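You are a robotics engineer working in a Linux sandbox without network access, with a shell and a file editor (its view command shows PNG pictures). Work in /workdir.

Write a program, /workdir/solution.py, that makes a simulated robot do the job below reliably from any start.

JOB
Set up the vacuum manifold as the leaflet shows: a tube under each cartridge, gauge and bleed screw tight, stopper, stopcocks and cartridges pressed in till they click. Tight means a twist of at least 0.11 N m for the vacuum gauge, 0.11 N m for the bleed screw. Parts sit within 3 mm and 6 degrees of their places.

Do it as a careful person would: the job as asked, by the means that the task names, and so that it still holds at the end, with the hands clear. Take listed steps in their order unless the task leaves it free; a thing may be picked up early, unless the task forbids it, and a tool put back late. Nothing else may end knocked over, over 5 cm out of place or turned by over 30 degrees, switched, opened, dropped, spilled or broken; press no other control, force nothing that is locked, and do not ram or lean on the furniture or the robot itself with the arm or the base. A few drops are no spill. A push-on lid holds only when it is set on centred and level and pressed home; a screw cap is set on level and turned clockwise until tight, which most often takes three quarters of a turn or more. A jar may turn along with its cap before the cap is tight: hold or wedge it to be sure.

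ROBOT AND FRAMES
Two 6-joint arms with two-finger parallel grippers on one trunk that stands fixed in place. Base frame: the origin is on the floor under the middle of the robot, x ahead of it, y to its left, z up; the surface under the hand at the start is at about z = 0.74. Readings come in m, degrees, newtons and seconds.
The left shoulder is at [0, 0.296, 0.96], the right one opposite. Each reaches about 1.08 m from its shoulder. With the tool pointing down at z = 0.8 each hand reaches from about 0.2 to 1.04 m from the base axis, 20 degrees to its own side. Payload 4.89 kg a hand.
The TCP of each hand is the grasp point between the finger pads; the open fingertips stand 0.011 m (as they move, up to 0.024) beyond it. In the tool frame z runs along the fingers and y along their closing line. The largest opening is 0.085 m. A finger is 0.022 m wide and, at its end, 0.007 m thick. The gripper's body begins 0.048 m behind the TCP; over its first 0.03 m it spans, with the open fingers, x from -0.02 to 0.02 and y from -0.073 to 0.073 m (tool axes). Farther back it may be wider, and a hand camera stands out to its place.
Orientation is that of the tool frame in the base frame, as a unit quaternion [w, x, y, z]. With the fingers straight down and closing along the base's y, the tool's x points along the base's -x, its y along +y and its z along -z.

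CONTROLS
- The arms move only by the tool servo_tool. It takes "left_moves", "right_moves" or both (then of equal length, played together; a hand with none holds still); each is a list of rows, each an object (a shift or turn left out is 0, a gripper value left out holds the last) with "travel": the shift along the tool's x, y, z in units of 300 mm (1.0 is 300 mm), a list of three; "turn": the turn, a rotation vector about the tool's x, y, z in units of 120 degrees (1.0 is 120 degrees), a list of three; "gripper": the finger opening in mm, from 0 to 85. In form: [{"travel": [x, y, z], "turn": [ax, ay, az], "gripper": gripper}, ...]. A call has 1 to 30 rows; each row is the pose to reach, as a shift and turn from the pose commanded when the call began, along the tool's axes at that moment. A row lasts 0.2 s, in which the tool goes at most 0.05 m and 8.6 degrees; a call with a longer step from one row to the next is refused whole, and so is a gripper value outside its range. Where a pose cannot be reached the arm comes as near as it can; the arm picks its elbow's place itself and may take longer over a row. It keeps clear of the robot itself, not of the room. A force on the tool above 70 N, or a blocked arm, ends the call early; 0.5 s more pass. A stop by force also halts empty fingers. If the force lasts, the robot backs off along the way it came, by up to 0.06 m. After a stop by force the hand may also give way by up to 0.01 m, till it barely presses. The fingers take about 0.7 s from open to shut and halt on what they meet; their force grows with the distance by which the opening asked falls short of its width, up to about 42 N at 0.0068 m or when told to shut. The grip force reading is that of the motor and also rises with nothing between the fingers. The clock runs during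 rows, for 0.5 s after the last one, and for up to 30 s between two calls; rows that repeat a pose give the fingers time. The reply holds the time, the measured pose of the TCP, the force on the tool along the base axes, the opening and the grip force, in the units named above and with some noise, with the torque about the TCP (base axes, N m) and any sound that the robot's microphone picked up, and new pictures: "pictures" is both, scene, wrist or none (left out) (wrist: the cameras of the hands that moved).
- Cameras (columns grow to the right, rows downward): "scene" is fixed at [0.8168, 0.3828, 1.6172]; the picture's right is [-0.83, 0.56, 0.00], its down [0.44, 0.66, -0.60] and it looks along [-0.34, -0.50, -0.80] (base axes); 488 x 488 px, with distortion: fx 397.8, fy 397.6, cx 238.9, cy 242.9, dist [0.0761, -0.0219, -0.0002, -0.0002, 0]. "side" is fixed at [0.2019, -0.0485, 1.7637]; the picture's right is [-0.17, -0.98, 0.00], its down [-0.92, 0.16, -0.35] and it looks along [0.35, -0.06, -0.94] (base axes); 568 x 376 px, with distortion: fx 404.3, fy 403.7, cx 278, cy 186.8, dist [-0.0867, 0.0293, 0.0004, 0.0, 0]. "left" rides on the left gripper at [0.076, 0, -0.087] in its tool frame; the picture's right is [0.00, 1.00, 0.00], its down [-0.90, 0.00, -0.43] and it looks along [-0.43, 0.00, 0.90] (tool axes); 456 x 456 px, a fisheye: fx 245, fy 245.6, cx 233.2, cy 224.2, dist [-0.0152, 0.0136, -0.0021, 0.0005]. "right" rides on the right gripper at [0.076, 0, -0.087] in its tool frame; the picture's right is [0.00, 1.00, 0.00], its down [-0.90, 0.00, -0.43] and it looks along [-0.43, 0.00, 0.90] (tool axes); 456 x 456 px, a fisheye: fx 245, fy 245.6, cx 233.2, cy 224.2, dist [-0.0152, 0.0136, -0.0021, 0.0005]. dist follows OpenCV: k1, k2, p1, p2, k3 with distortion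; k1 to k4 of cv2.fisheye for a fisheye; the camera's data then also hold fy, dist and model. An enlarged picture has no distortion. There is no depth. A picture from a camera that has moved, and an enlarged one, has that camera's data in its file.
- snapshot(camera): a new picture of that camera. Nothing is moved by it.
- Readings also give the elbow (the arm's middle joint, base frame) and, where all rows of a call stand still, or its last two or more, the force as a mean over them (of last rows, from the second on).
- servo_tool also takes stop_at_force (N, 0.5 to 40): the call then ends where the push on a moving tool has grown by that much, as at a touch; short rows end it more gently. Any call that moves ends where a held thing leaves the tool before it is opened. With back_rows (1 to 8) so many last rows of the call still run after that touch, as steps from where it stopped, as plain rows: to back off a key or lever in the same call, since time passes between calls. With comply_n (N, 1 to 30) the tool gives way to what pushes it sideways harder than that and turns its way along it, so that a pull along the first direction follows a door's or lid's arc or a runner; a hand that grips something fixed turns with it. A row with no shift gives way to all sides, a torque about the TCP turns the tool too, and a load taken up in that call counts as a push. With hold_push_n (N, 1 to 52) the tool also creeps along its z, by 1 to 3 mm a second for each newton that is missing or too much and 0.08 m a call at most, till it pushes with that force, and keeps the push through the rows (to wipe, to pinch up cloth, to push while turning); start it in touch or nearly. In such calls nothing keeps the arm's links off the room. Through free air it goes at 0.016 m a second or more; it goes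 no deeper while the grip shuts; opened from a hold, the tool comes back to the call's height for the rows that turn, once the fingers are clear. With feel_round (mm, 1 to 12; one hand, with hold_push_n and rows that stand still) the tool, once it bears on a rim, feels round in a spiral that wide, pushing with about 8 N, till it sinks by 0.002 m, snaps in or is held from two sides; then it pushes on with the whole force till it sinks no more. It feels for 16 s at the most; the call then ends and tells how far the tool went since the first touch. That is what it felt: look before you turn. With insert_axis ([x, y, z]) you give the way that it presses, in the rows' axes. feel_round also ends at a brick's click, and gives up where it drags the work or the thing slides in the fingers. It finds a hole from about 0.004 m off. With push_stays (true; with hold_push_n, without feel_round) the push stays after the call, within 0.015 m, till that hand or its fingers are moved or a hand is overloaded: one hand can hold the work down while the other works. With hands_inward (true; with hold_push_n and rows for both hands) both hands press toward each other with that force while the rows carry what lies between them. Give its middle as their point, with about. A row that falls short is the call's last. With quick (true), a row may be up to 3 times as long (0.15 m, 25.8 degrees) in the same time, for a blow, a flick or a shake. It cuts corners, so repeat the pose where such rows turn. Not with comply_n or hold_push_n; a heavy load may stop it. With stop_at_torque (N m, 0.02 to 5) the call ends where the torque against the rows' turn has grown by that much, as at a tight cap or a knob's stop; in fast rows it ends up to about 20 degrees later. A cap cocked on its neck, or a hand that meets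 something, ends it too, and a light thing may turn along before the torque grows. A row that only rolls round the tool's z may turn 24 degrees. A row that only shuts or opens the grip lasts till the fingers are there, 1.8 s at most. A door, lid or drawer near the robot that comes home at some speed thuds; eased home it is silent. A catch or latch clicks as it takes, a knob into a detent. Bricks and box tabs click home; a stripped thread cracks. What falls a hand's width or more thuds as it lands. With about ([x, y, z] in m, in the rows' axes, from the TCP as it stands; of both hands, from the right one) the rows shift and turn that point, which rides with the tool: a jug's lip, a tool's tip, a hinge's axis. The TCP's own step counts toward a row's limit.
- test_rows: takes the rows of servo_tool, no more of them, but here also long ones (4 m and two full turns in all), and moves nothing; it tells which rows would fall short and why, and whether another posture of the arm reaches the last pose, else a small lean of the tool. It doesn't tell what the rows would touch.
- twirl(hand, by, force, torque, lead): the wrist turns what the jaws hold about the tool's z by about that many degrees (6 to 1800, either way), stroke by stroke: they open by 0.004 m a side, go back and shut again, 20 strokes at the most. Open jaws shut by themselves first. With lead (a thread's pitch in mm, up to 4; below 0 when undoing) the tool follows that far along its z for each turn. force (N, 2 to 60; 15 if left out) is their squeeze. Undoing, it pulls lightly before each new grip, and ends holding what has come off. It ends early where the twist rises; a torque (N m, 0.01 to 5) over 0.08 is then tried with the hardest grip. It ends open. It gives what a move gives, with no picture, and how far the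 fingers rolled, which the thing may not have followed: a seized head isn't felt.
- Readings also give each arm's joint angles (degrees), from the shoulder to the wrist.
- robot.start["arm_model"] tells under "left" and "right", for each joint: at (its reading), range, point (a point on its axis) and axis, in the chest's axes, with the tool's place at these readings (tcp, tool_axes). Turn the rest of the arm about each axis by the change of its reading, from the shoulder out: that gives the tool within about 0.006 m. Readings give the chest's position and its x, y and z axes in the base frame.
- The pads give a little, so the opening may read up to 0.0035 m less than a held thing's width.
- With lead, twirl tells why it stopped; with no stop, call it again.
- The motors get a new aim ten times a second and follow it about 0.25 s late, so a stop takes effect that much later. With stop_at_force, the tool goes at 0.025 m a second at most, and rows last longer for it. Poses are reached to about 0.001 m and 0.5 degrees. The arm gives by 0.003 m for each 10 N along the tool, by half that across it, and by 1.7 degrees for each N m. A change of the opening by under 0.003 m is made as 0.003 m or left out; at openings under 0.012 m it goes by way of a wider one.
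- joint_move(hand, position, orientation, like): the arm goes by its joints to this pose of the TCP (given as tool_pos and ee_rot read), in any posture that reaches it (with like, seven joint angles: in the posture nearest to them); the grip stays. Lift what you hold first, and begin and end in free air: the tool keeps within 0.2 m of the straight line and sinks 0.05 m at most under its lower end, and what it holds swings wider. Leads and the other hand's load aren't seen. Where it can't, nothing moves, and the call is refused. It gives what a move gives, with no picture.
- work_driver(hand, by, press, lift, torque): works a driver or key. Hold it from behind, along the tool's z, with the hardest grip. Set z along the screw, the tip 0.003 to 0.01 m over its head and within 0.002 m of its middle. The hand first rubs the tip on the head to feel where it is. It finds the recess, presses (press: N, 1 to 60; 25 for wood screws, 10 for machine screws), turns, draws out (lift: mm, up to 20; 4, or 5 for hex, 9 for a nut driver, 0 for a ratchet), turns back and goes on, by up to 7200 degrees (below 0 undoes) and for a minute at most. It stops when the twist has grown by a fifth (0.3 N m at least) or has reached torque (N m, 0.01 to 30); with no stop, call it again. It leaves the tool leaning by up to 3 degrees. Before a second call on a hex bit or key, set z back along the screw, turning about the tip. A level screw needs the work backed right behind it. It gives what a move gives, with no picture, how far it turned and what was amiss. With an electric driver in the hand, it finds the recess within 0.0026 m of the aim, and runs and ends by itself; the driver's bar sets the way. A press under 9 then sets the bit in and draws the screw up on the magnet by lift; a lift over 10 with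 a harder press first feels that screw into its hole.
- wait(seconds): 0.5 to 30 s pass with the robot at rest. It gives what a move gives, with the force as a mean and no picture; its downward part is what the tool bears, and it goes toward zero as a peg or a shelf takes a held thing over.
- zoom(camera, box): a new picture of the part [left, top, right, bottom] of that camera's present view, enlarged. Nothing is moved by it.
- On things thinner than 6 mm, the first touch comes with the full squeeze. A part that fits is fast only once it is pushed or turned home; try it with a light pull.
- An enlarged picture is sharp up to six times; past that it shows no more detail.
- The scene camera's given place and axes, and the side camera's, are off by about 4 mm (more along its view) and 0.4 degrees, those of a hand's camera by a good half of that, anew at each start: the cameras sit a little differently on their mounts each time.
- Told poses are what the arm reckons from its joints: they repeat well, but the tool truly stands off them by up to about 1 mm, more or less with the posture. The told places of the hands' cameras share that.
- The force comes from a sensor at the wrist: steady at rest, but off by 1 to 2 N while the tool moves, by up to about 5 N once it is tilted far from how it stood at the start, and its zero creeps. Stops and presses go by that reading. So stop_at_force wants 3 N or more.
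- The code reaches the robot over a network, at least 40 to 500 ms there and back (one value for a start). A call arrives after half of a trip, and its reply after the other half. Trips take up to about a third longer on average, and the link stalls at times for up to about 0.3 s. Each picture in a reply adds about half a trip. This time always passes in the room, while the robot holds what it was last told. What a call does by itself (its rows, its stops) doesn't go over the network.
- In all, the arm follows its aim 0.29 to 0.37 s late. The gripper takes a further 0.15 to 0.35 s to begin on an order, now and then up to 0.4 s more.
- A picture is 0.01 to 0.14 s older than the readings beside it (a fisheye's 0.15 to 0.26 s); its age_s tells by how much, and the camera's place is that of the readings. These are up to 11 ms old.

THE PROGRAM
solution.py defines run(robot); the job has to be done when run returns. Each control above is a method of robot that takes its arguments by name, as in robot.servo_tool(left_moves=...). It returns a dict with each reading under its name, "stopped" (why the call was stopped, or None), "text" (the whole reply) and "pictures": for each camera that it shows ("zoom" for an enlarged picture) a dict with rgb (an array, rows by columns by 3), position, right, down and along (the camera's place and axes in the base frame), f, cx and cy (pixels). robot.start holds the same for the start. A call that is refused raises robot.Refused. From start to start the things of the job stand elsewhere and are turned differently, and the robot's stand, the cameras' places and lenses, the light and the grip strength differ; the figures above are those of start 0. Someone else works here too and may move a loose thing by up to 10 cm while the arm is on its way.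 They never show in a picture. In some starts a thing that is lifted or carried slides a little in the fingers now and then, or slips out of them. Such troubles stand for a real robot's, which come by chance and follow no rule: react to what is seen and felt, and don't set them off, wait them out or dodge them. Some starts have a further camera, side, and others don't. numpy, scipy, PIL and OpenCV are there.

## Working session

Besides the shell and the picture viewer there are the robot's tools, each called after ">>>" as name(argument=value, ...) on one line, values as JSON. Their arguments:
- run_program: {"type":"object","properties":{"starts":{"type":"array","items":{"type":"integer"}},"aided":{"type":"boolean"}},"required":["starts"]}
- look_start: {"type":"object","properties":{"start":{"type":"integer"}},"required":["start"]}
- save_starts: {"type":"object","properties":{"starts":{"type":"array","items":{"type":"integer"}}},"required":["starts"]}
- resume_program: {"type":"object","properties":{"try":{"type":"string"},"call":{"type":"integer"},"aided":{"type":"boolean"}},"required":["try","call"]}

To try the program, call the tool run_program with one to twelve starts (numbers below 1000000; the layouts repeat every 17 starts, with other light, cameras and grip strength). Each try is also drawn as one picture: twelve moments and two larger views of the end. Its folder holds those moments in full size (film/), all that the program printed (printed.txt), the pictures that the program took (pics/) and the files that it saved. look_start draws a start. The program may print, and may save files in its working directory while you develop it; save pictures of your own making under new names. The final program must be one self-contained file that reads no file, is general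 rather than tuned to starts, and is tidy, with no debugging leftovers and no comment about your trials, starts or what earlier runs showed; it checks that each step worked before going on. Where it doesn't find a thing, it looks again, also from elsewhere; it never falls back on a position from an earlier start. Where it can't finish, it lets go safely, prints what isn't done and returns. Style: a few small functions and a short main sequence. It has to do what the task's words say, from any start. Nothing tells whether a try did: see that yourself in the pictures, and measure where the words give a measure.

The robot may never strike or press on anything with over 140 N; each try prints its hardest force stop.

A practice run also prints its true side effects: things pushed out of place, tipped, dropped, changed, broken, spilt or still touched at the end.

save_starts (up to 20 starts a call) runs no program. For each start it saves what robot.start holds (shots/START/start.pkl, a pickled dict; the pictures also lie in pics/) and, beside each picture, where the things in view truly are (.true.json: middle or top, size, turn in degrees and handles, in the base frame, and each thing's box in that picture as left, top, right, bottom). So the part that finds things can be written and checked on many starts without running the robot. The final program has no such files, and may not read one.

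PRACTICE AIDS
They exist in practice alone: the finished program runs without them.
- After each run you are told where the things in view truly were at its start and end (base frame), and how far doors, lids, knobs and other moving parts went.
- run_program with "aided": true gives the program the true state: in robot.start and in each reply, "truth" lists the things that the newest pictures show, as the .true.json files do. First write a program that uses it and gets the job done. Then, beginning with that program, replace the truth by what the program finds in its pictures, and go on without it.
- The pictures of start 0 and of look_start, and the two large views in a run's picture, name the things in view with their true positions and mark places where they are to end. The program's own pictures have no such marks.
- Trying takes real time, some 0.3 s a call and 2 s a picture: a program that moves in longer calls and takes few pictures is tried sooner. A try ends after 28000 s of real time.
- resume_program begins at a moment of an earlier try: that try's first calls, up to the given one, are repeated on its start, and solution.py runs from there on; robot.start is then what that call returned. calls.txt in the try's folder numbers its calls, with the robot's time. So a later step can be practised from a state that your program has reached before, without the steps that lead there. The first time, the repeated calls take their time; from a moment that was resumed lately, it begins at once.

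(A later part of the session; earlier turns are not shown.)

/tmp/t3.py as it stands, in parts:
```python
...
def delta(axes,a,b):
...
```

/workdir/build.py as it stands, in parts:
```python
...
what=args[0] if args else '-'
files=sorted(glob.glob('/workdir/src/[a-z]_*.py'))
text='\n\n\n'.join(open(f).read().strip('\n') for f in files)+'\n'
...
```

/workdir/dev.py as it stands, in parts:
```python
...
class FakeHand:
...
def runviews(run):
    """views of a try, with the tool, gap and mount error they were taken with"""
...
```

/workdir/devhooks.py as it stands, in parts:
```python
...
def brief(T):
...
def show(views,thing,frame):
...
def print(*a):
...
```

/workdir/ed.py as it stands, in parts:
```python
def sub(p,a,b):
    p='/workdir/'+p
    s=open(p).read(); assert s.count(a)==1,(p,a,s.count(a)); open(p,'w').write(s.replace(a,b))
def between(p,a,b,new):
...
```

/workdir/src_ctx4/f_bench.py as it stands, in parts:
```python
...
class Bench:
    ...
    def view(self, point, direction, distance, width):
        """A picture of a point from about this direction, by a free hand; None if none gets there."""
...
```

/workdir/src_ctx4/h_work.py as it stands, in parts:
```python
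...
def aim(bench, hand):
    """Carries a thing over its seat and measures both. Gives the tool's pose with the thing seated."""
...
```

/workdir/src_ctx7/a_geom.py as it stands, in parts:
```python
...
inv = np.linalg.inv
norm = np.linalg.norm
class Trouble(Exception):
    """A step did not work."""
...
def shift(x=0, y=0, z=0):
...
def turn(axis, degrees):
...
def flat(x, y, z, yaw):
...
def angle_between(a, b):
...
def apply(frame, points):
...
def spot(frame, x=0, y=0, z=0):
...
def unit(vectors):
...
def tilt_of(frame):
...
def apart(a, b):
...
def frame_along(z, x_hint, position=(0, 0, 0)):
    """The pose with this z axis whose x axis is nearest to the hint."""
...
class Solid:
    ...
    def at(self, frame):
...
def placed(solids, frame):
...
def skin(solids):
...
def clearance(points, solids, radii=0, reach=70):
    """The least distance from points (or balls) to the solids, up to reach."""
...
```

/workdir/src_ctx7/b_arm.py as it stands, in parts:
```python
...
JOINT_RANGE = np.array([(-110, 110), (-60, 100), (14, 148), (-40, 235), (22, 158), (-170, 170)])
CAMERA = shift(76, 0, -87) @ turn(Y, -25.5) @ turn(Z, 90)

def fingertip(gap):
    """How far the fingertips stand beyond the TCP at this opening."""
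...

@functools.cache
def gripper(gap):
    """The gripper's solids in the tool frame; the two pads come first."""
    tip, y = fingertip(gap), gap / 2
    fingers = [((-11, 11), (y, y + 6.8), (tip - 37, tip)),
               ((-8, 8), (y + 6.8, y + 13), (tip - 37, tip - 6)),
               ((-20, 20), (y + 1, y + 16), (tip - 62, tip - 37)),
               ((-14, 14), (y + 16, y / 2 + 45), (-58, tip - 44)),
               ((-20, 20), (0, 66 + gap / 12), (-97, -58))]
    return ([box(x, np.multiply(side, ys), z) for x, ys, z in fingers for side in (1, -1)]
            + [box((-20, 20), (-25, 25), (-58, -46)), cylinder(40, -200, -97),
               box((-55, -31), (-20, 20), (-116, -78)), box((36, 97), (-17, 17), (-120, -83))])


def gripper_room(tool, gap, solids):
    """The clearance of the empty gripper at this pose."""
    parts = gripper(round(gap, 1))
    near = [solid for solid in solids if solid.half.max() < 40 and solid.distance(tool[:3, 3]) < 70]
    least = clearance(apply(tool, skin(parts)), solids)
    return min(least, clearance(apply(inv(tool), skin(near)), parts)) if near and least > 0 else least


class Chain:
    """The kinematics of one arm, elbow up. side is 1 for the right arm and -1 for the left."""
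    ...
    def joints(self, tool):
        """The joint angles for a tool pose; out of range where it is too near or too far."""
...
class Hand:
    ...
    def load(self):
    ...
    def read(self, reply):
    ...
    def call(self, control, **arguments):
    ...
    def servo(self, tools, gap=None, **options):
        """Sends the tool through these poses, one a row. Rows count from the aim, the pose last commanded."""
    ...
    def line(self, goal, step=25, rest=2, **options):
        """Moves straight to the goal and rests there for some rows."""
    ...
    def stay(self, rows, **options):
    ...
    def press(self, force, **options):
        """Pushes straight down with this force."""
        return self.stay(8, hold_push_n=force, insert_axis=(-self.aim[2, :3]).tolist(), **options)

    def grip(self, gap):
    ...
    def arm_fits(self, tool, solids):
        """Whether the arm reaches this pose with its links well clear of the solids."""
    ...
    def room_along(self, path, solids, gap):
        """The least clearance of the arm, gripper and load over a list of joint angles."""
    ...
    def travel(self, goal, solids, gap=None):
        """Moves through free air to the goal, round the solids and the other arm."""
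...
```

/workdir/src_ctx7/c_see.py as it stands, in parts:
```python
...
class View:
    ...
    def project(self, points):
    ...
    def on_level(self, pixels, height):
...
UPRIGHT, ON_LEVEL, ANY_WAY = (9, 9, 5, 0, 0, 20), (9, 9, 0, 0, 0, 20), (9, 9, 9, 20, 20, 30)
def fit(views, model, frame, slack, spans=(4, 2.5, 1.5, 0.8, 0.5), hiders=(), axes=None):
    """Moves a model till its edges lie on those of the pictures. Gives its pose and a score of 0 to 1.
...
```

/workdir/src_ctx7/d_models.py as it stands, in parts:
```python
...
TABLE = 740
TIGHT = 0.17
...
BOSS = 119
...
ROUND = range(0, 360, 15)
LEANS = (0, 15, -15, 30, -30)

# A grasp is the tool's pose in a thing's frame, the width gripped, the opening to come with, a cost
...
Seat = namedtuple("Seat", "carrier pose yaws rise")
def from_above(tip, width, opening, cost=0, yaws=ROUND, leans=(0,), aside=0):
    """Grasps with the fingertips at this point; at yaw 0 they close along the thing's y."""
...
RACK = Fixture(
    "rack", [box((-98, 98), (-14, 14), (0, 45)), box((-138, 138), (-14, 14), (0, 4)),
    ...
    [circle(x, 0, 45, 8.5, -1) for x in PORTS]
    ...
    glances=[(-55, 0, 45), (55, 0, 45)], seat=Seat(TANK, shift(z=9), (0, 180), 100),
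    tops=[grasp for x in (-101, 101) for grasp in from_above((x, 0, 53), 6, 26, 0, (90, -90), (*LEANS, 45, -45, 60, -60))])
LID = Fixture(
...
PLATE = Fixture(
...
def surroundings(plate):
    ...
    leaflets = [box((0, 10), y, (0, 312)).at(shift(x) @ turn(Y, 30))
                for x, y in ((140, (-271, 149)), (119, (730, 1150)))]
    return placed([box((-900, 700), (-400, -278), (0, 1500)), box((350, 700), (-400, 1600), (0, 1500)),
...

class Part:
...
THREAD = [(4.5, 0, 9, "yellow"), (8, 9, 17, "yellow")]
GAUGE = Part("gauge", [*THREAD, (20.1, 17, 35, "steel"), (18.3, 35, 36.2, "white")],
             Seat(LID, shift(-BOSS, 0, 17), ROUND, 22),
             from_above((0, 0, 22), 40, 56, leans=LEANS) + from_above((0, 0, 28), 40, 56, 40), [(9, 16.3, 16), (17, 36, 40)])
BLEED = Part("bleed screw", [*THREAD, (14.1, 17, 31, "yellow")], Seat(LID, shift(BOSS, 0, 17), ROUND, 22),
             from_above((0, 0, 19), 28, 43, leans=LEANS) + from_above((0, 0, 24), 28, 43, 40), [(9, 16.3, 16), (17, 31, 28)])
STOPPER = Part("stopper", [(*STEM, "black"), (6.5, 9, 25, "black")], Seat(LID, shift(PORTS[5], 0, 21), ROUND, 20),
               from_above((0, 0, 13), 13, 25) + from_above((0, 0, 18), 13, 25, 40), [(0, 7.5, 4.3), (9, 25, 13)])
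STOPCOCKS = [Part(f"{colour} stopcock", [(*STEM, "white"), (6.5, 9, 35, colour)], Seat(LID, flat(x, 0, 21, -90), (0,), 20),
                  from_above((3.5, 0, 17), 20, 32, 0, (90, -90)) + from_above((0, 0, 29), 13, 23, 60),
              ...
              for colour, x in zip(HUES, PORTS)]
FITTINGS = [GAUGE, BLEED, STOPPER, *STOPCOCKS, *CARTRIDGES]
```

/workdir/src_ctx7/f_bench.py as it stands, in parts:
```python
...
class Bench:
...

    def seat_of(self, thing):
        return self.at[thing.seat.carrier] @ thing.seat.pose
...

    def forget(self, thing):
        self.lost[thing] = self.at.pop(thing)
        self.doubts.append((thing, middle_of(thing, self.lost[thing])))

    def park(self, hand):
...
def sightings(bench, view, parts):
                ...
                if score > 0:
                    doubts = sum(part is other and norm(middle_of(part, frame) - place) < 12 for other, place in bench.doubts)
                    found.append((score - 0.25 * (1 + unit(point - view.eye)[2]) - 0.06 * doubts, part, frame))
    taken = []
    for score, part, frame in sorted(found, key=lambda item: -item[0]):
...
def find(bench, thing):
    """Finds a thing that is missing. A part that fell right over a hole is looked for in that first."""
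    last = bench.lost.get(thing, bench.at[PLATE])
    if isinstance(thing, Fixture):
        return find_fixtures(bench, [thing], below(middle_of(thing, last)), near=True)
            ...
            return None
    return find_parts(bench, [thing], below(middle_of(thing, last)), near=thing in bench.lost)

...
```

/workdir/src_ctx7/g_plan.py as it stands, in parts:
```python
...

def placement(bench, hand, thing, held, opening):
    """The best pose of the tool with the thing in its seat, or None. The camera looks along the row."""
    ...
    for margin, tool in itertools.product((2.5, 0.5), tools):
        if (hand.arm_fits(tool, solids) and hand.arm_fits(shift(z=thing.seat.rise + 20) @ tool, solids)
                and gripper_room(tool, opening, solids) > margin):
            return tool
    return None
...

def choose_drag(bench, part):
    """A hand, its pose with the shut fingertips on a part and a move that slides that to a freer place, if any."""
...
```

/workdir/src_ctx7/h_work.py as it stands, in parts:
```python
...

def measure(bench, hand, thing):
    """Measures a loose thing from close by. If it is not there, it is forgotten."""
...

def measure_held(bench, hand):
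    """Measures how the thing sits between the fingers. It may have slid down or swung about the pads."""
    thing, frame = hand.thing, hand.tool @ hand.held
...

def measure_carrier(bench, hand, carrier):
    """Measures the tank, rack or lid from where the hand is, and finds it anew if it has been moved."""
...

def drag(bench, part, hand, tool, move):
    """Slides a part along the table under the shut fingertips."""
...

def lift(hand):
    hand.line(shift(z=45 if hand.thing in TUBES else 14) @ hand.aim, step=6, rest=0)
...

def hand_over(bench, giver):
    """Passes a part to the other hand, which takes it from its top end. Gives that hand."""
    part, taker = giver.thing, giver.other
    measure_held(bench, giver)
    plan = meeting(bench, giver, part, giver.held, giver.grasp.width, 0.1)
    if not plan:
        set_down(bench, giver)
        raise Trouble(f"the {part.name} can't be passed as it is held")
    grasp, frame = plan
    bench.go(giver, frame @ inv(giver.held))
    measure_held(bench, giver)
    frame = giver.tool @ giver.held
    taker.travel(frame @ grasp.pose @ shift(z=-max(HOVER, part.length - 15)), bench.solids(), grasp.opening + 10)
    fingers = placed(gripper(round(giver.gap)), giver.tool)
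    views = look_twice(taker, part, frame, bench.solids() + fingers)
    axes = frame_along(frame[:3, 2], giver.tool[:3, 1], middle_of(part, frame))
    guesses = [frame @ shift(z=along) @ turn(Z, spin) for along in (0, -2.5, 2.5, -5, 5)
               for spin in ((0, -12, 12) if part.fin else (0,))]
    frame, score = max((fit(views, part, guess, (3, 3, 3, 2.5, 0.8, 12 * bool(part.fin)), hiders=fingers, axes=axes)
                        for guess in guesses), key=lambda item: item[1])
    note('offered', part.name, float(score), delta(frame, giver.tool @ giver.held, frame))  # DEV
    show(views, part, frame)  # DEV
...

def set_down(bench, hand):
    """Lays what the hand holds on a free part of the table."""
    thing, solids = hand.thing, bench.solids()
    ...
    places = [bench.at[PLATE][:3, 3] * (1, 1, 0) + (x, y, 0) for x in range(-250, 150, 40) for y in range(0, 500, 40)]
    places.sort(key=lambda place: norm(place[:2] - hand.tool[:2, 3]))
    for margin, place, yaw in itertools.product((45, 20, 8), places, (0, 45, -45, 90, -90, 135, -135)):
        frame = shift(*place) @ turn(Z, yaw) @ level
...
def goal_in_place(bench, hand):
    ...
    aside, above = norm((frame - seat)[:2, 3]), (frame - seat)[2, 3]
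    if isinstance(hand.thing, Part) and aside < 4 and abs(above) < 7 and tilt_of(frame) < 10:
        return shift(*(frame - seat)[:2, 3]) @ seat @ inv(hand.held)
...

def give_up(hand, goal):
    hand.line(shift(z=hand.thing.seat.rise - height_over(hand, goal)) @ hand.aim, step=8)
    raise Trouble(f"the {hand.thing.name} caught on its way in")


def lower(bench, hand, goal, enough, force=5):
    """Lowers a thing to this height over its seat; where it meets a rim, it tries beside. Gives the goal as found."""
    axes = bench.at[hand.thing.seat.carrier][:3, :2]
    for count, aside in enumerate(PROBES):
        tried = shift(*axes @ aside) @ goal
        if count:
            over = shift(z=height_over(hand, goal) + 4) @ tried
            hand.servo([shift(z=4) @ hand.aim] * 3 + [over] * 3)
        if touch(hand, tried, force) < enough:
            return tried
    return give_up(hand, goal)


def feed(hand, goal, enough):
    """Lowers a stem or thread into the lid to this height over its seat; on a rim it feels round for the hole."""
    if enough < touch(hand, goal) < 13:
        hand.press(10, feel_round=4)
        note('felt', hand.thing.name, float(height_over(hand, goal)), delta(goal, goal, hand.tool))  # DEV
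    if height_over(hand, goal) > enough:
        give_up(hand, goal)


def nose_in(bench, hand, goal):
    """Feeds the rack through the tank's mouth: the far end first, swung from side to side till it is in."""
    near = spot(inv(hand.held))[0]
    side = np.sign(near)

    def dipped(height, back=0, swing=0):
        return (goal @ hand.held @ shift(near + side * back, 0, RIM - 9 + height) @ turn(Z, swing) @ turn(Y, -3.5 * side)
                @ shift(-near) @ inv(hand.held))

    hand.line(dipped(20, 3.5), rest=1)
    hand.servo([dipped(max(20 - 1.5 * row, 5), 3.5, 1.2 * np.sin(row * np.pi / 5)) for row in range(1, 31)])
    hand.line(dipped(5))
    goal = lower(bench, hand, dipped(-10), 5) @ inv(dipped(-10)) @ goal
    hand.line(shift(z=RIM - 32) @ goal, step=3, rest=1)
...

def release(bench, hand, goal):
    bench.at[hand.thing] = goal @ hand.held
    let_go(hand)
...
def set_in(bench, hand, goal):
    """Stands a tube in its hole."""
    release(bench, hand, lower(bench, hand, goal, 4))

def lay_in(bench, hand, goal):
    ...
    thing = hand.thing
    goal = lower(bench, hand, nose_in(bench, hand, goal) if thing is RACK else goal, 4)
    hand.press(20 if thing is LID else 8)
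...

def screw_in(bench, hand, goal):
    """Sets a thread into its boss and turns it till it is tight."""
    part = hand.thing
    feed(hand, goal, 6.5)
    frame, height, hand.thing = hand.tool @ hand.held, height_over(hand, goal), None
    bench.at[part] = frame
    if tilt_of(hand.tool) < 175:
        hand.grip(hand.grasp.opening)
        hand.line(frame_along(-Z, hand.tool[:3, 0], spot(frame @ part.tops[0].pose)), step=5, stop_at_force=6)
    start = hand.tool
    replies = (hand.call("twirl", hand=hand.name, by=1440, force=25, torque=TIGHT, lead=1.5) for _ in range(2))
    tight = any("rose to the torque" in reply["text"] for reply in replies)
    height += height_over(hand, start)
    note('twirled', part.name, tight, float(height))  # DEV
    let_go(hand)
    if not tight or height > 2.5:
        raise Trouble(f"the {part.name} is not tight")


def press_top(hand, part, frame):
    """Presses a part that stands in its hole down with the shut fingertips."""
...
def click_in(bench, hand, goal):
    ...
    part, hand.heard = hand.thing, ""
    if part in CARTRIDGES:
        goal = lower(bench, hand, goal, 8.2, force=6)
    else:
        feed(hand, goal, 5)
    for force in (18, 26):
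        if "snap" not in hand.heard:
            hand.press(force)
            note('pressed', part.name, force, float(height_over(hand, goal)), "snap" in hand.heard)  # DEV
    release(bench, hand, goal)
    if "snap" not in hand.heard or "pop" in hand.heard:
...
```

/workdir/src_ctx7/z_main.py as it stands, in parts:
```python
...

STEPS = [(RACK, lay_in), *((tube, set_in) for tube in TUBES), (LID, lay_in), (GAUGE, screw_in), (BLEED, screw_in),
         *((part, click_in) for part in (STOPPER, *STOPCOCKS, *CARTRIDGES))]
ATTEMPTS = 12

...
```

```bash
cd /workdir && cat ed.py && cat > /tmp/e1.py <<'EOF'
import sys; sys.path.insert(0,'/workdir')
from ed import *
B,D,F,G,H,ZM=['/workdir/src/'+n for n in ('b_arm.py','d_models.py','f_bench.py','g_plan.py','h_work.py','z_main.py')]
sub(B,'''        """Pushes straight down with this force."""
        return self.stay(8, hold_push_n=force, insert_axis=(-self.aim[2, :3]).tolist(), **options)
''','''        """Pushes straight down with this force, which leaves the aim deeper than the tool."""
        self.stay(8, hold_push_n=force, insert_axis=(-self.aim[2, :3]).tolist(), **options)
        self.aim = shift(z=-GIVE * force) @ self.tool
''')
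sub(B,'''CAMERA = shift(76''','''GIVE = 0.52
CAMERA = shift(76''')
sub(D,'((140, (-271, 149))','((146, (-271, 149))')
between(D,'GAUGE = Part(','STOPPER = Part(','''GAUGE = Part("gauge", [*THREAD, (20.1, 17, 35, "steel"), (18.3, 35, 36.2, "white")],
             Seat(LID, shift(-BOSS, 0, 17), ROUND, 22),
             from_above((0, 0, 22), 40, 56, leans=LEANS) + from_above((0, 0, 28), 40, 56, 40)
             + from_above((0, 0, 18), 40, 54, leans=SLANTS), [(9, 15.8, 16), (17, 36, 40)])
BLEED = Part("bleed screw", [*THREAD, (14.1, 17, 31, "yellow")], Seat(LID, shift(BOSS, 0, 17), ROUND, 22),
             from_above((0, 0, 19), 28, 43, leans=LEANS) + from_above((0, 0, 24), 28, 43, 40)
             + from_above((0, 0, 16), 28, 42, leans=SLANTS), [(9, 15.8, 16), (17, 31, 28)])
''')
sub(D,'LEANS = (0, 15, -15, 30, -30)\n','LEANS, SLANTS = (0, 15, -15, 30, -30), (45, -45, 60, -60)\n')
sub(D,'(*LEANS, 45, -45, 60, -60)','LEANS + SLANTS')
sub(D,'FITTINGS = [GAUGE, BLEED, STOPPER,','SCREWS = [GAUGE, BLEED]\nFITTINGS = [*SCREWS, STOPPER,')

sub(F,'''    def forget(self, thing):
        self.lost[thing] = self.at.pop(thing)
        self.doubts.append((thing, middle_of(thing, self.lost[thing])))
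''','''    def forget(self, thing, doubt):
        self.lost[thing] = self.at.pop(thing)
        self.doubts.append((thing, middle_of(thing, self.lost[thing]), doubt))
''')
sub(F,'''                    doubts = sum(part is other and norm(middle_of(part, frame) - place) < 12 for other, place in bench.doubts)
                    found.append((score - 0.25 * (1 + unit(point - view.eye)[2]) - 0.06 * doubts, part, frame))
''','''                    score -= sum(doubt for other, place, doubt in bench.doubts
                                 if other is part and norm(middle_of(part, frame) - place) < 12)
                    found.append((score - 0.25 * (1 + unit(point - view.eye)[2]), part, frame))
''')

# planning
sub(G,'''def placement(bench, hand, thing, held, opening):''','''def upright_over(part, frame, tool):
    """The pose nearest to the tool's in which the fingers point straight down round a part's top."""
    return frame_along(-Z, tool[:3, 0], spot(frame @ part.tops[0].pose))


def placement(bench, hand, thing, held, opening):''')
sub(G,'''        if (hand.arm_fits(tool, solids) and hand.arm_fits(shift(z=thing.seat.rise + 20) @ tool, solids)
                and gripper_room(tool, opening, solids) > margin):
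''','''        poses = [tool, shift(z=thing.seat.rise + 20) @ tool] + [upright_over(thing, seat, tool)] * (thing in SCREWS)
        if all(hand.arm_fits(step, solids) for step in poses) and gripper_room(tool, opening, solids) > margin:
''')
between(G,'''    @functools.cache
    def room(index):''','def choose_drag','''    @functools.cache
    def room(index, opening):
        _, hand, grasp = options[index]
        tool, grasp = frame @ grasp.pose, grasp._replace(opening=opening)
        if not all(hand.arm_fits(tool @ shift(z=-back), near[hand]) for back in (0, HOVER)):
            return -1
        least = grasp_room(thing, frame, grasp, others) if gripper_room(tool, opening, table) > 1 else -1
        hover = hand.chain.joints(tool @ shift(z=-HOVER))
        return least if least > 0 and hand.room_along([hover], bench.solids(), opening + 10) > 2 else -1

    for use, margin, narrower in (("seat", 2.5, 0), ("seat", 1, 0), ("pass", 2.5, 0), ("pass", 1.2, 0),
                                  ("shift", 2.5, 0), ("shift", 1.2, 0), ("shift", 1.2, 4.5)):
        for index, (_, hand, grasp) in enumerate(options):
            if use not in (grasp.use, "shift") or room(index, grasp.opening - narrower) < margin:
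                continue
            if (use == "seat" and placement(bench, hand, thing, inv(grasp.pose), grasp.opening) is not None
                    or use == "pass" and meeting(bench, hand, thing, inv(grasp.pose), grasp.width) or use == "shift"):
                note('plan', thing.name, hand.name, use, 'w', grasp.width, 'less', narrower, 'room', float(room(index, grasp.opening - narrower)), brief(frame @ grasp.pose))  # DEV
                return hand, grasp._replace(use=use, opening=grasp.opening - narrower)
    return None, None


''')
s=open(G).read(); s=s[:s.index('def choose_drag')]+'''def freeing_moves(bench, part):
    """Moves along the table that take a part away from its neighbours, best first."""
    points = apply(bench.at[part], skin(part.solids))
    things = bench.solids(without=part)[1 + len(bench.room):]
    fixed = bench.fixed()

    def freedom(move):
        return min(clearance(points + move, things), 22) + clearance(points + move, bench.room, reach=150) / 5

    moves = []
    for angle, length in itertools.product(range(0, 360, 15), (25, 50, 80, 110)):
        move = spot(turn(Z, angle), length)
        swept = points + np.linspace(0, move, 12)[:, None]
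        if clearance(swept, fixed) > max(min(clearance(points, fixed), 1) - 2, -6) and freedom(move) > freedom(0) + 5:
            brush = min(clearance(swept, things), 0)
            moves.append((freedom(move) + 2 * brush - length / 10, move * min(1, 50 / length)))
    return [move for _, move in sorted(moves, key=lambda item: -item[0])]


def choose_push(bench, part):
    """A hand, its pose with the shut fingertips beside a part and a move that shoves that to a freer place, if any."""
    solids, fixed = bench.solids(without=part), bench.fixed()
    middle, points = middle_of(part, bench.at[part]), apply(bench.at[part], skin(part.solids))
    pokes = from_above((0, 0, 0), 0, 0) + from_above((0, 0, 0), 0, 0, leans=(20, 40), aside=11)
    tips = apply(np.array([poke.pose for poke in pokes]), skin(gripper(0)[:2]))
    for depth, move in itertools.product((3, -3.5), freeing_moves(bench, part)):
        way = unit(move)
        behind = ((middle - points) @ way)[np.abs((middle - points) @ np.cross(Z, way)) < 12].max()
        options = []
        for poke, tip in zip(pokes, tips):
            tip = tip[tip[:, 2] < 14]
            tool = shift(*middle - depth * Z - way * (behind + (tip @ way).max() + 2.5)) @ poke.pose
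            options += [(poke.cost + effort(hand, tool) + 30 * abs(tool[:3, 0] @ way), hand, tool) for hand in bench.hands]
        for _, hand, tool in sorted(options, key=lambda option: option[0]):
            steps = [tool @ shift(z=-HOVER)] + [shift(*move * share) @ tool for share in (0, 0.33, 0.67, 1.1)]
            if (all(map(hand.chain.reaches, steps)) and gripper_room(tool, 0, solids) > 1.2
                    and all(hand.arm_fits(step, solids) and gripper_room(step, 0, fixed) > 1.2 for step in steps)):
                note('push', part.name, hand.name, brief(tool), move)  # DEV
                return hand, tool, move
    return None
'''
open(G,'w').write(s)
sub(F,'''    def seat_of(self''','''    def fixed(self):
        """The solids that are not to be pushed."""
        return self.room + self.hiders(thing for thing in self.at if thing not in FITTINGS)

    def seat_of(self''')

# work
between(H,'def measure(bench','def measure_carrier','''def guesses(view, thing, frame):
    """Yields lists of poses to fit a loose thing from, the likely ones first; each has a slack and a bonus."""
    if isinstance(thing, Fixture):
        yield [(frame, UPRIGHT, 0.05)] + [(frame, ANY_WAY, 0)] * bool(tilt_of(frame) > 0.1)
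    elif thing in TUBES and tilt_of(frame) < 10:
        yield [(frame, (3, 3, 1, 1, 1, 0), 0)]
    else:
        lowest = apply(frame, skin(thing.solids))[:, 2].min()
        _, fresh = sight_part(view, thing, view.on_level(view.project(middle_of(thing, frame)), lowest)[0])
        fresh = frame if fresh is None else fresh
        yield [(guess, *leeway) for guess in (frame, fresh) for leeway in ((ANY_WAY, 0), (UPRIGHT, 0.03))]
        pixel, level = view.project(middle_of(thing, fresh)), TABLE if lowest < TABLE + 8 else lowest
        resting = [spin @ shift(*-thing.middle) for spin, at_rest in attitudes(thing) if at_rest]
        yield [(shift(z=STEM[2]) @ frame, ANY_WAY, 0)] + [
            (shift(*view.on_level(pixel, level - apply(rest, skin(thing.solids))[:, 2].min())[0]) @ rest, RESTING, 0)
            for rest in resting]


def measure(bench, hand, thing):
    """Measures a loose thing from close by. If it is not there, it is forgotten."""
    views = look_twice(hand, thing, bench.at[thing], bench.solids())
    hiders = bench.hiders(other for other in (PLATE, STAND, RACK, LID) if isinstance(thing, Part))
    fits = []
    for tries in guesses(views[0], thing, bench.at[thing]):
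        fits += [(*fit(views, thing, guess, slack, hiders=hiders, axes=shift(*middle_of(thing, guess))), bonus)
                 for guess, slack, bonus in tries]
        frame, score, _ = max(fits, key=lambda item: item[1] + item[2])
        if score > thing.sure + 0.07:
            break
    note('measure', thing.name, float(score), len(fits), brief(frame), 'was', brief(bench.at[thing]))  # DEV
    show(views, thing, frame)  # DEV
    if score < thing.sure:
        bench.forget(thing, max(0.05, 0.3 - 0.6 * score))
        raise Trouble(f"the {thing.name} is not where it was")
    bench.at[thing] = frame


def fit_held(views, hand, slack, hiders=()):
    """Fits what a hand holds, which may have slid, spun or swung about the pads. Gives the score.

    The slack counts along the closing line, across that and along the thing's z.
    """
    thing, frame = hand.thing, hand.tool @ hand.held
    pivot = spot(hand.tool, z=fingertip(hand.gap) - 8)
    if isinstance(thing, Part):
        pivot = spot(frame, z=np.clip(spot(inv(frame), *pivot)[2], 4, thing.length - 4))
    axes = frame_along(frame[:3, 2], hand.tool[:3, 1], pivot)
    best, score = fit(views, thing, frame, slack, (2.5, 1.5, 0.8, 0.5), hiders, axes)
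    plain = score  # DEV
    loose = np.maximum(slack, (0, 0, 4, 12, 1, 1))
    for swing, slide, spin in itertools.product(range(-36, 37, 12), (0, -4, 4, -9), (0, -18, 18)[:1 + 2 * (thing in STOPCOCKS)]):
        moved = axes @ turn(X, swing) @ flat(0, 0, slide, spin)
        rival, merit = fit(views, thing, moved @ inv(axes) @ frame, loose, hiders=hiders, axes=moved)
        if merit - 0.07 - 0.002 * angle_between(rival, frame) > score:
            best, score = rival, merit - 0.07 - 0.002 * angle_between(rival, frame)
    note('held' if hand is views[0].hand else 'offered', thing.name, float(plain), float(score), delta(axes, frame, best), 'gap', float(hand.gap))  # DEV
    show(views, thing, best)  # DEV
    if score > 0.33:
        hand.held = inv(hand.tool) @ best
    if angle_between(frame, hand.tool @ hand.held) > 14 + 10 * (thing in STOPCOCKS) or tilt_of(inv(frame) @ hand.tool @ hand.held) > 9:
        raise Trouble(f"the {thing.name} has swung in the fingers")
    return score


''')
between(H,'def drag(','def lift(','''def push(bench, part, hand, tool, move):
    """Shoves a part along the table with the shut fingertips, and finds it again."""
    bench.go(hand, tool @ shift(z=-HOVER), 0)
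    if not hand.line(tool, step=3, stop_at_force=5)["stopped"]:
        hand.line(shift(*move * 1.1) @ tool, step=4, stop_at_force=7)
    bench.lost[part] = shift(*(hand.tool - tool)[:2, 3]) @ bench.at.pop(part)
    hand.line(hand.aim @ shift(z=-HOVER), step=10)
    bench.misses.clear()
    find(bench, part)


def misses_near(bench, thing):
    return sum(norm(miss[:3, 3] - middle_of(thing, bench.at[thing])) < 60 for miss in bench.misses)


def take(bench, thing):
    """Finds a thing, measures it from where the fingers set out and grips it. Gives the hand."""
    if thing not in bench.at or thing in FITTINGS and misses_near(bench, thing):
        find(bench, thing)
    looker = looked = None
    for _ in range(7):
        hand, grasp = choose_grasp(bench, thing)
        hemmed_in = not hand or misses_near(bench, thing) > 2
        plan = hemmed_in and looker and isinstance(thing, Part) and choose_push(bench, thing)
        if plan:
            push(bench, thing, *plan)
            looker = None
        elif not hand:
            looker = bench.face(middle_of(thing, bench.at[thing]), -Z, 170 if isinstance(thing, Part) else 230)
            if looker:
                looked = looker.tool
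                measure(bench, looker, thing)
        else:
            goal = bench.at[thing] @ grasp.pose
            hover = goal @ shift(z=-HOVER)
            if hand is looker and apart(hover, looked) < 15 and angle_between(hover, looked) < 20:
                close_on(bench, hand, thing, bench.at[thing], grasp)
                del bench.at[thing]
                bench.in_stand = [tube for tube in bench.in_stand if tube is not thing]
                return hand
            try:
                bench.go(hand, hover, grasp.opening + 10)
            except Trouble:
                bench.misses.append(goal)
                raise
            measure(bench, hand, thing)
            looker, looked = hand, hover
    raise Trouble(f"no grasp reaches the {thing.name}")


''')
between(H,'def hand_over(','def set_down(','''def hand_over(bench, giver):
    """Passes a part to the other hand, which takes it from its top end. Gives that hand."""
    part, taker = giver.thing, giver.other
    plan = meeting(bench, giver, part, giver.held, giver.grasp.width, 0.1)
    if not plan:
        set_down(bench, giver)
        raise Trouble(f"the {part.name} can't be passed as it is held")
    grasp, frame = plan
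    if apart(giver.tool @ giver.held, frame) > 3:
        bench.go(giver, frame @ inv(giver.held))
    taker.travel(frame @ grasp.pose @ shift(z=-max(HOVER, part.length - 15)), bench.solids(), grasp.opening + 10)
    fingers = placed(gripper(round(giver.gap)), giver.tool)
    views = look_twice(taker, part, frame, bench.solids() + fingers)
    if fit_held(views, giver, (3, 3, 3, 2.5, 0.8, 12 * bool(part.fin)), fingers) < part.sure - 0.08:
        raise Trouble(f"the {part.name} is not seen in the other hand")
    close_on(bench, taker, part, giver.tool @ giver.held, grasp)
    let_go(giver)
    return taker


''')
sub(H,'''    places.sort(key=lambda place: norm(place[:2] - hand.tool[:2, 3]))
''','''    places.sort(key=lambda place: abs(place[1] + 40) + abs(place[0] - 470) / 2)
''')
sub(H,'''    """Lays what the hand holds on a free part of the table."""''','''    """Lays what the hand holds on a free part of the table, if it can be where both hands reach well."""''')
sub(H,'''    measure_held(bench, hand)
    goal = bench.seat_of(thing) @ yaw''','''    slack = (0.3, 0.2 if isinstance(thing, Part) else 1, 3, 0.3, 0.5, 10 if thing in STOPCOCKS else 0.5)
    fit_held(glance(hand, thing, hand.tool @ hand.held), hand, slack)
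    goal = bench.seat_of(thing) @ yaw''')
sub(H,'''    if isinstance(hand.thing, Part) and aside < 4 and abs(above) < 7 and tilt_of(frame) < 10:''',
'''    if isinstance(hand.thing, Part) and aside < 5 and abs(above) < (14 if hand.thing in SCREWS else 7) and tilt_of(frame) < 10:''')
between(H,'def give_up(','def nose_in(','''def give_up(hand, goal):
    hand.line(shift(z=hand.thing.seat.rise - height_over(hand, goal)) @ hand.tool, step=8)
    raise Trouble(f"the {hand.thing.name} caught on its way in")


def probe(bench, hand, goal, enters):
    """Tries whether a thing enters at the goal; where it meets a rim, it tries beside. Gives the goal as found."""
    axes = bench.at[hand.thing.seat.carrier][:3, :2]
    for count, aside in enumerate(PROBES):
        tried = shift(*axes @ aside) @ goal
        if count:
            over = shift(z=height_over(hand, goal) + 4) @ tried
            hand.servo([shift(z=4) @ hand.tool] * 3 + [over] * 3)
        if enters(hand, tried):
            return tried
    return give_up(hand, goal)


def drops_in(hand, goal):
    return touch(hand, goal) < 4.5


def sinks_in(hand, goal):
    """Whether a stem finds its hole at the goal, where it sinks under a push."""
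    height = touch(hand, goal, 6)
    if height < 12:
        hand.press(18)
        note('pressed', hand.thing.name, 18, float(height_over(hand, goal)), "snap" in hand.heard)  # DEV
    return "snap" in hand.heard or height_over(hand, goal) < max(4, min(height - 1.5, 6.5))


def feel_in(hand, goal, enough):
    """Lowers a stem or thread into the lid; if that stays over this height, it feels round. Gives its height."""
    if enough < touch(hand, goal) < 13:
        hand.press(10, feel_round=4)
        note('felt', hand.thing.name, float(height_over(hand, goal)), delta(goal, goal, hand.tool))  # DEV
    return height_over(hand, goal)


''')
sub(H,'lower(bench, hand, dipped(-10), 5)','probe(bench, hand, dipped(-10), drops_in)')
sub(H,'lower(bench, hand, goal, 4))','probe(bench, hand, goal, drops_in))')
sub(H,'lower(bench, hand, nose_in(bench, hand, goal) if thing is RACK else goal, 4)','probe(bench, hand, nose_in(bench, hand, goal) if thing is RACK else goal, drops_in)')
between(H,'def screw_in(','def press_top(','''def screw_in(bench, hand, goal):
    """Sets a thread into its boss and turns it till it is tight."""
    part = hand.thing
    if feel_in(hand, goal, 7.8) > 11:
        give_up(hand, goal)
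    bench.at[part], hand.thing = hand.tool @ hand.held, None
    if tilt_of(hand.tool) < 175:
        hand.grip(hand.grasp.opening)
        hand.line(upright_over(part, bench.at[part], hand.tool), step=5, stop_at_force=6)
    replies = (hand.call("twirl", hand=hand.name, by=1440, force=25, torque=TIGHT, lead=1.5) for _ in range(4))
    ending = next((reply["text"] for reply in replies if "stopped: " in reply["text"]), "")
    note('twirled', part.name, ending[ending.find('stopped: '):][:50], float(height_over(hand, goal)))  # DEV
    let_go(hand)
    if "rose to the torque" not in ending:
        raise Trouble(f"the {part.name} is not tight")
    bench.at[part] = bench.seat_of(part)
    check_seated(bench, hand, part)


''')
between(H,'''    if part in CARTRIDGES:
        goal = lower''','''    release(bench, hand, goal)
    if "snap" not in hand.heard or''','''    if part in CARTRIDGES:
        goal = probe(bench, hand, goal, sinks_in)
    elif feel_in(hand, goal, 4) > 4:
        give_up(hand, goal)
    for force in (18, 26):
        if "snap" not in hand.heard:
            hand.press(force)
            note('pressed', part.name, force, float(height_over(hand, goal)), "snap" in hand.heard)  # DEV
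''')
sub(F,'''    last = bench.lost.get(thing, bench.at[PLATE])
''','''    last = bench.at.get(thing, bench.lost.get(thing, bench.at[PLATE]))
''')
sub(F,'near=thing in bench.lost)','near=last is not bench.at[PLATE])')
sub(ZM,'ATTEMPTS = 12','ATTEMPTS = 14')
sub(ZM,'(LID, lay_in), (GAUGE, screw_in), (BLEED, screw_in),','(LID, lay_in), *((screw, screw_in) for screw in SCREWS),')
EOF
python3 /tmp/e1.py && grep -h "twirl hand" runs/028_start1[0-9]/log.txt | sed -E 's/.*T\[[^]]*\]//; s/head pan[^|]*\|//; s/[0-9.]+/N/g' | sort | uniq -c; grep -h -E "^## (touch|felt) [a-z]* ?(stopcock|stopper)" runs/028_start*/log.txt | awk '{print $2, ($3=="stopper"?$4:$5)}' | sort -k1,1 -k2,2n | tr '\n' ' '
```

```text
def sub(p,a,b):
    p='/workdir/'+p
    s=open(p).read(); assert s.count(a)==1,(p,a,s.count(a)); open(p,'w').write(s.replace(a,b))
def between(p,a,b,new):
    "replace from the start of a up to (not including) b"
    p='/workdir/'+p
    s=open(p).read(); assert s.count(a)==1,(p,a,s.count(a)); i=s.index(a); j=s.index(b,i+1) if b else len(s)
    open(p,'w').write(s[:i]+new+s[j:])
felt -0.86 felt -0.60 felt -0.44 felt 0.93 felt 0.93 felt 1.06 felt 1.18 felt 1.19 felt 1.36 felt 1.37 felt 1.68 felt 1.73 felt 1.78 felt 1.94 felt 2.56 felt 4.55 felt 6.04 touch -0.35 touch -0.28 touch -0.04 touch 0.11 touch 0.50 touch 0.67 touch 0.75 touch 0.94 touch 0.95 touch 0.95 touch 1.04 touch 1.09 touch 1.25 touch 1.25 touch 1.28 touch 1.29 touch 1.33 touch 1.34 touch 1.40 touch 1.46 touch 1.47 touch 1.48 touch 1.51 touch 1.60 touch 1.64 touch 1.64 touch 1.66 touch 1.69 touch 1.70 touch 1.75 touch 1.75 touch 1.77 touch 1.91 touch 2.03 touch 2.04 touch 2.06 touch 2.09 touch 2.42 touch 2.66 touch 6.16 touch 6.39 touch 6.40 touch 6.55 touch 6.74 touch 6.93 touch 6.97 touch 7.23 touch 7.56 touch 7.76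 touch 7.88 touch 7.88 touch 8.44 touch 8.44 touch 8.66 touch 8.88 touch 8.93 Traceback (most recent call last):
  File "/tmp/e1.py", line 4, in <module>
    sub(B,'''        """Pushes straight down with this force."""
    ~~~^^^^^^^^^^^^^^^^^^^^^^^^^^^^^^^^^^^^^^^^^^^^^^^^^^^^^^^^^
            return self.stay(8, hold_push_n=force, insert_axis=(-self.aim[2, :3]).tolist(), **options)
            ^^^^^^^^^^^^^^^^^^^^^^^^^^^^^^^^^^^^^^^^^^^^^^^^^^^^^^^^^^^^^^^^^^^^^^^^^^^^^^^^^^^^^^^^^^
    ...<2 lines>...
            self.aim = shift(z=-GIVE * force) @ self.tool
            ^^^^^^^^^^^^^^^^^^^^^^^^^^^^^^^^^^^^^^^^^^^^^
    ''')
    ^^^^
  File "/workdir/ed.py", line 3, in sub
    s=open(p).read(); assert s.count(a)==1,(p,a,s.count(a)); open(p,'w').write(s.replace(a,b))
      ~~~~^^^
FileNotFoundError: [Errno 2] No such file or directory: '/workdir//workdir/src/b_arm.py'
```

```bash
cd /workdir && sed -i "s#\['/workdir/src/'+n#['src/'+n#" /tmp/e1.py && python3 /tmp/e1.py; grep -h "twirl hand" runs/02[3-8]_start*/log.txt | sed -E 's/.*T\[[^]]*\]//; s/head pan[^|]*\|//; s/[0-9.]+/N/g' | sort | uniq -c | cut -c1-250
```

```text
      3    fingers rolled: N | strokes: N
     21   fingers rolled: N | strokes: N
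      1  the grip shut on nothing  fingers rolled: N | strokes: N | stopped: the grip shut on nothing
      2  the twist at the wrist rose to the torque asked for  fingers rolled: N | strokes: N | stopped: the twist at the wrist rose to the torque asked for
     32  the twist at the wrist rose to the torque asked for fingers rolled: N | strokes: N | stopped: the twist at the wrist rose to the torque asked for
```

```bash
cd /workdir && cat > /tmp/e2.py <<'EOF'
import sys; sys.path.insert(0,'/workdir')
from ed import *
H='src/h_work.py'
between(H,'    best, score = fit(views, thing, frame, slack, (2.5','def measure_carrier','''    fits = [fit(views, thing, frame, slack, (2.5, 1.5, 0.8, 0.5), hiders, axes)]
    for swing, slide, spin in itertools.product(range(-36, 37, 12), (0, -4, 4, -9), (0, -18, 18) if thing in STOPCOCKS else (0,)):
        moved = axes @ turn(X, swing) @ flat(0, 0, slide, spin)
        rival, score = fit(views, thing, moved @ inv(axes) @ frame, np.maximum(slack, (0, 0, 4, 12, 1, 1)), hiders=hiders, axes=moved)
        fits.append((rival, score - 0.07 - 0.002 * angle_between(rival, frame)))
    best, score = max(fits, key=lambda item: item[1])
    note('held' if hand is views[0].hand else 'offered', thing.name, float(fits[0][1]), float(score), delta(axes, frame, best), 'gap', float(hand.gap))  # DEV
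    show(views, thing, best)  # DEV
    if score > 0.33:
        hand.held = inv(hand.tool) @ best
        if tilt_of(inv(frame) @ best) > 9:
            raise Trouble(f"the {thing.name} has swung in the fingers")
    return score


''')
between(H,'    ending = next(','    let_go(hand)\n    if "rose','''    ending = next((reply["stopped"] for reply in replies if reply["stopped"]), "")
    note('twirled', part.name, ending[:50], float(height_over(hand, goal)))  # DEV
''')
EOF
python3 /tmp/e2.py; cat >> dev.py <<'EOF'
def delta(axes,a,b):
    d=inv(axes)@b@inv(a)@axes
    return 'd[%.1f %.1f %.1f | %.1f %.1f %.1f]'%(*d[:3,3],*Rotation.from_matrix(d[:3,:3]).as_rotvec(degrees=True))
def show(*a): pass
def runfits(run):
    F=[]; f=open(run+'/fits.pkl','rb')
    while True:
        try: F.append(pickle.load(f))
        except EOFError: return F
def notes_by_view(run):
    "the first note after each zoom"
    out={}; n=None
    for l in open(run+'/log.txt'):
        if ' zoom ' in l[:12]: n=int(l.split()[0])
        elif l.startswith('##') and n is not None: out.setdefault(n,[]).append(l[3:].strip())
    return out
EOF
cat > t_held2.py <<'EOF'
from dev import *
import dev,re,multiprocessing as mp
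cv2.setNumThreads(1)
T=things()
def job(run):
    out=[]
    V={v.n:v for v in runviews(run)}; N=notes_by_view(run); rng=np.random.default_rng(1)
    for r in runfits(run):
        n=r['views'][-1]; line=N.get(n,[''])[0]; thing=T[r['thing']]; views=[V[k] for k in r['views']]
        m=re.match(r'(offered|held) .*? ([\d.]+) d\[(.*?)\]',line)
        if not m: continue
        h=FakeHand(); h.thing=thing
        if m.group(1)=='offered':
            h.tool,h.gap=views[0].other; slack=(3,3,3,2.5,.8,12*bool(thing.fin)); hid=placed(gripper(round(h.gap)),h.tool)
        else:
            if not any(l.startswith(('touch',)) for l in N[n]): continue
            h.tool,h.gap=views[0].tool,views[0].gap; hid=(); slack=(0.3, 0.2 if isinstance(thing, Part) else 1, 3, 0.3, 0.5, 10 if thing in STOPCOCKS else 0.5)
        good=r['frame']; res=[]
        pivot=spot(h.tool,z=fingertip(h.gap)-8)
        if isinstance(thing,Part): pivot=spot(good,z=np.clip(spot(inv(good),*pivot)[2],4,thing.length-4))
        ax=frame_along(good[:3,2],h.tool[:3,1],pivot)
        for swing,slide in ((0,0),(rng.uniform(-30,30),rng.uniform(-3,6))):
            h.held=inv(h.tool)@ax@turn(X,swing)@shift(z=slide)@inv(ax)@good
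            t=time.time()
            try: s=fit_held(views,h,slack,hid)
            except Trouble: s=-1
            new=h.tool@h.held
            res.append((swing,s,norm(new[:3,3]-good[:3,3]),tilt_of(inv(good)@new),time.time()-t))
        out.append((run[-2:],n,m.group(1),thing.name,float(m.group(2)),res))
    return out
if __name__=='__main__':
    with mp.Pool(4) as p: R=sum(p.map(job,[f'runs/028_start{s}' for s in (10,15,18,21)]),[])
    for o in R:
        a,b=o[5]
        if a[2]>1 or a[3]>2 or b[2]>1.5 or b[3]>2.5: print(*o[:5],'| plain s%.2f d%.1f a%.1f | swing %.0f s%.2f d%.1f a%.1f'%(*a[1:4],*b[:4]))
    print(len(R),'cases; time',np.mean([o[5][0][4] for o in R]),max(o[5][0][4] for o in R))
EOF
nproc; OMP_NUM_THREADS=1 OPENBLAS_NUM_THREADS=1 timeout 550 python3 t_held2.py
```

```text
2
10 74 held tube 1 0.56 | plain s0.57 d0.1 a0.1 | swing -21 s-1.00 d1.8 a0.5
10 150 held tube 5 0.62 | plain s0.63 d0.1 a0.1 | swing 15 s-1.00 d2.2 a0.7
10 219 held gauge 0.86 | plain s0.86 d0.0 a0.0 | swing -22 s-1.00 d1.9 a3.3
10 305 held stopper 0.63 | plain s0.65 d0.1 a0.0 | swing -1 s0.67 d6.5 a2.7
10 636 offered blue cartridge 0.58 | plain s0.58 d0.0 a0.1 | swing -19 s-1.00 d1.8 a1.1
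10 648 held blue cartridge 0.53 | plain s0.57 d0.0 a0.1 | swing 21 s-1.00 d4.3 a4.2
10 672 offered purple cartridge 0.58 | plain s0.58 d0.2 a0.4 | swing 23 s-1.00 d2.1 a1.5
10 684 held purple cartridge 0.45 | plain s0.44 d0.2 a0.0 | swing -14 s-1.00 d3.1 a3.0
15 89 held tube 1 0.54 | plain s0.54 d0.1 a0.0 | swing -21 s-1.00 d2.2 a1.3
15 634 offered purple stopcock 0.28 | plain s-1.00 d13.0 a20.9 | swing 7 s-1.00 d13.0 a20.8
15 642 offered purple stopcock 0.41 | plain s-1.00 d8.3 a13.5 | swing -28 s-1.00 d8.3 a13.5
15 653 held purple stopcock 0.48 | plain s-1.00 d7.1 a15.1 | swing -2 s0.53 d2.0 a2.3
15 661 held purple stopcock 0.45 | plain s-1.00 d9.3 a20.2 | swing 8 s0.59 d8.0 a16.9
15 835 held blue cartridge 0.39 | plain s0.44 d0.3 a0.1 | swing -19 s-1.00 d2.6 a1.1
18 329 held stopper 0.63 | plain s0.63 d0.0 a0.0 | swing -1 s0.68 d2.0 a6.3
18 354 offered red stopcock 0.28 | plain s-1.00 d6.2 a14.1 | swing 28 s0.21 d3.6 a27.7
18 362 offered red stopcock 0.27 | plain s-1.00 d6.0 a12.4 | swing 2 s-1.00 d6.0 a12.3
18 370 offered red stopcock 0.27 | plain s-1.00 d6.5 a13.7 | swing -20 s0.69 d6.5 a13.8
18 509 held blue stopcock 0.67 | plain s0.71 d1.1 a1.7 | swing 20 s-1.00 d0.8 a2.0
18 607 offered yellow cartridge 0.55 | plain s0.56 d0.5 a0.6 | swing -19 s-1.00 d1.6 a0.4
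18 620 held yellow cartridge 0.45 | plain s0.47 d1.7 a0.7 | swing -19 s0.44 d7.6 a9.9
18 648 offered green cartridge 0.68 | plain s0.68 d0.1 a0.1 | swing 21 s-1.00 d2.7 a2.3
18 685 offered purple cartridge 0.59 | plain s0.59 d0.1 a0.0 | swing -14 s-1.00 d3.4 a2.9
21 73 held tube 1 0.52 | plain s0.54 d0.1 a0.1 | swing -21 s-1.00 d1.8 a0.6
21 259 held gauge 0.88 | plain s0.88 d0.7 a0.0 | swing -22 s-1.00 d1.7 a3.0
21 351 held stopper 0.61 | plain s0.62 d0.1 a0.0 | swing -1 s0.67 d2.8 a7.6
21 574 offered red cartridge 0.69 | plain s0.69 d0.1 a0.1 | swing 20 s-1.00 d1.9 a0.1
21 587 held red cartridge 0.52 | plain s0.50 d0.1 a0.1 | swing 1 s0.48 d3.1 a4.0
21 646 held green cartridge 0.43 | plain s0.44 d0.4 a0.1 | swing -19 s-1.00 d4.7 a4.1
21 686 offered blue cartridge 0.6 | plain s0.60 d0.0 a0.0 | swing -19 s-1.00 d2.1 a1.6
21 736 held purple cartridge 0.44 | plain s0.42 d0.3 a0.0 | swing -14 s0.43 d4.1 a5.6
123 cases; time 1.9836302927839078 5.092122793197632
```

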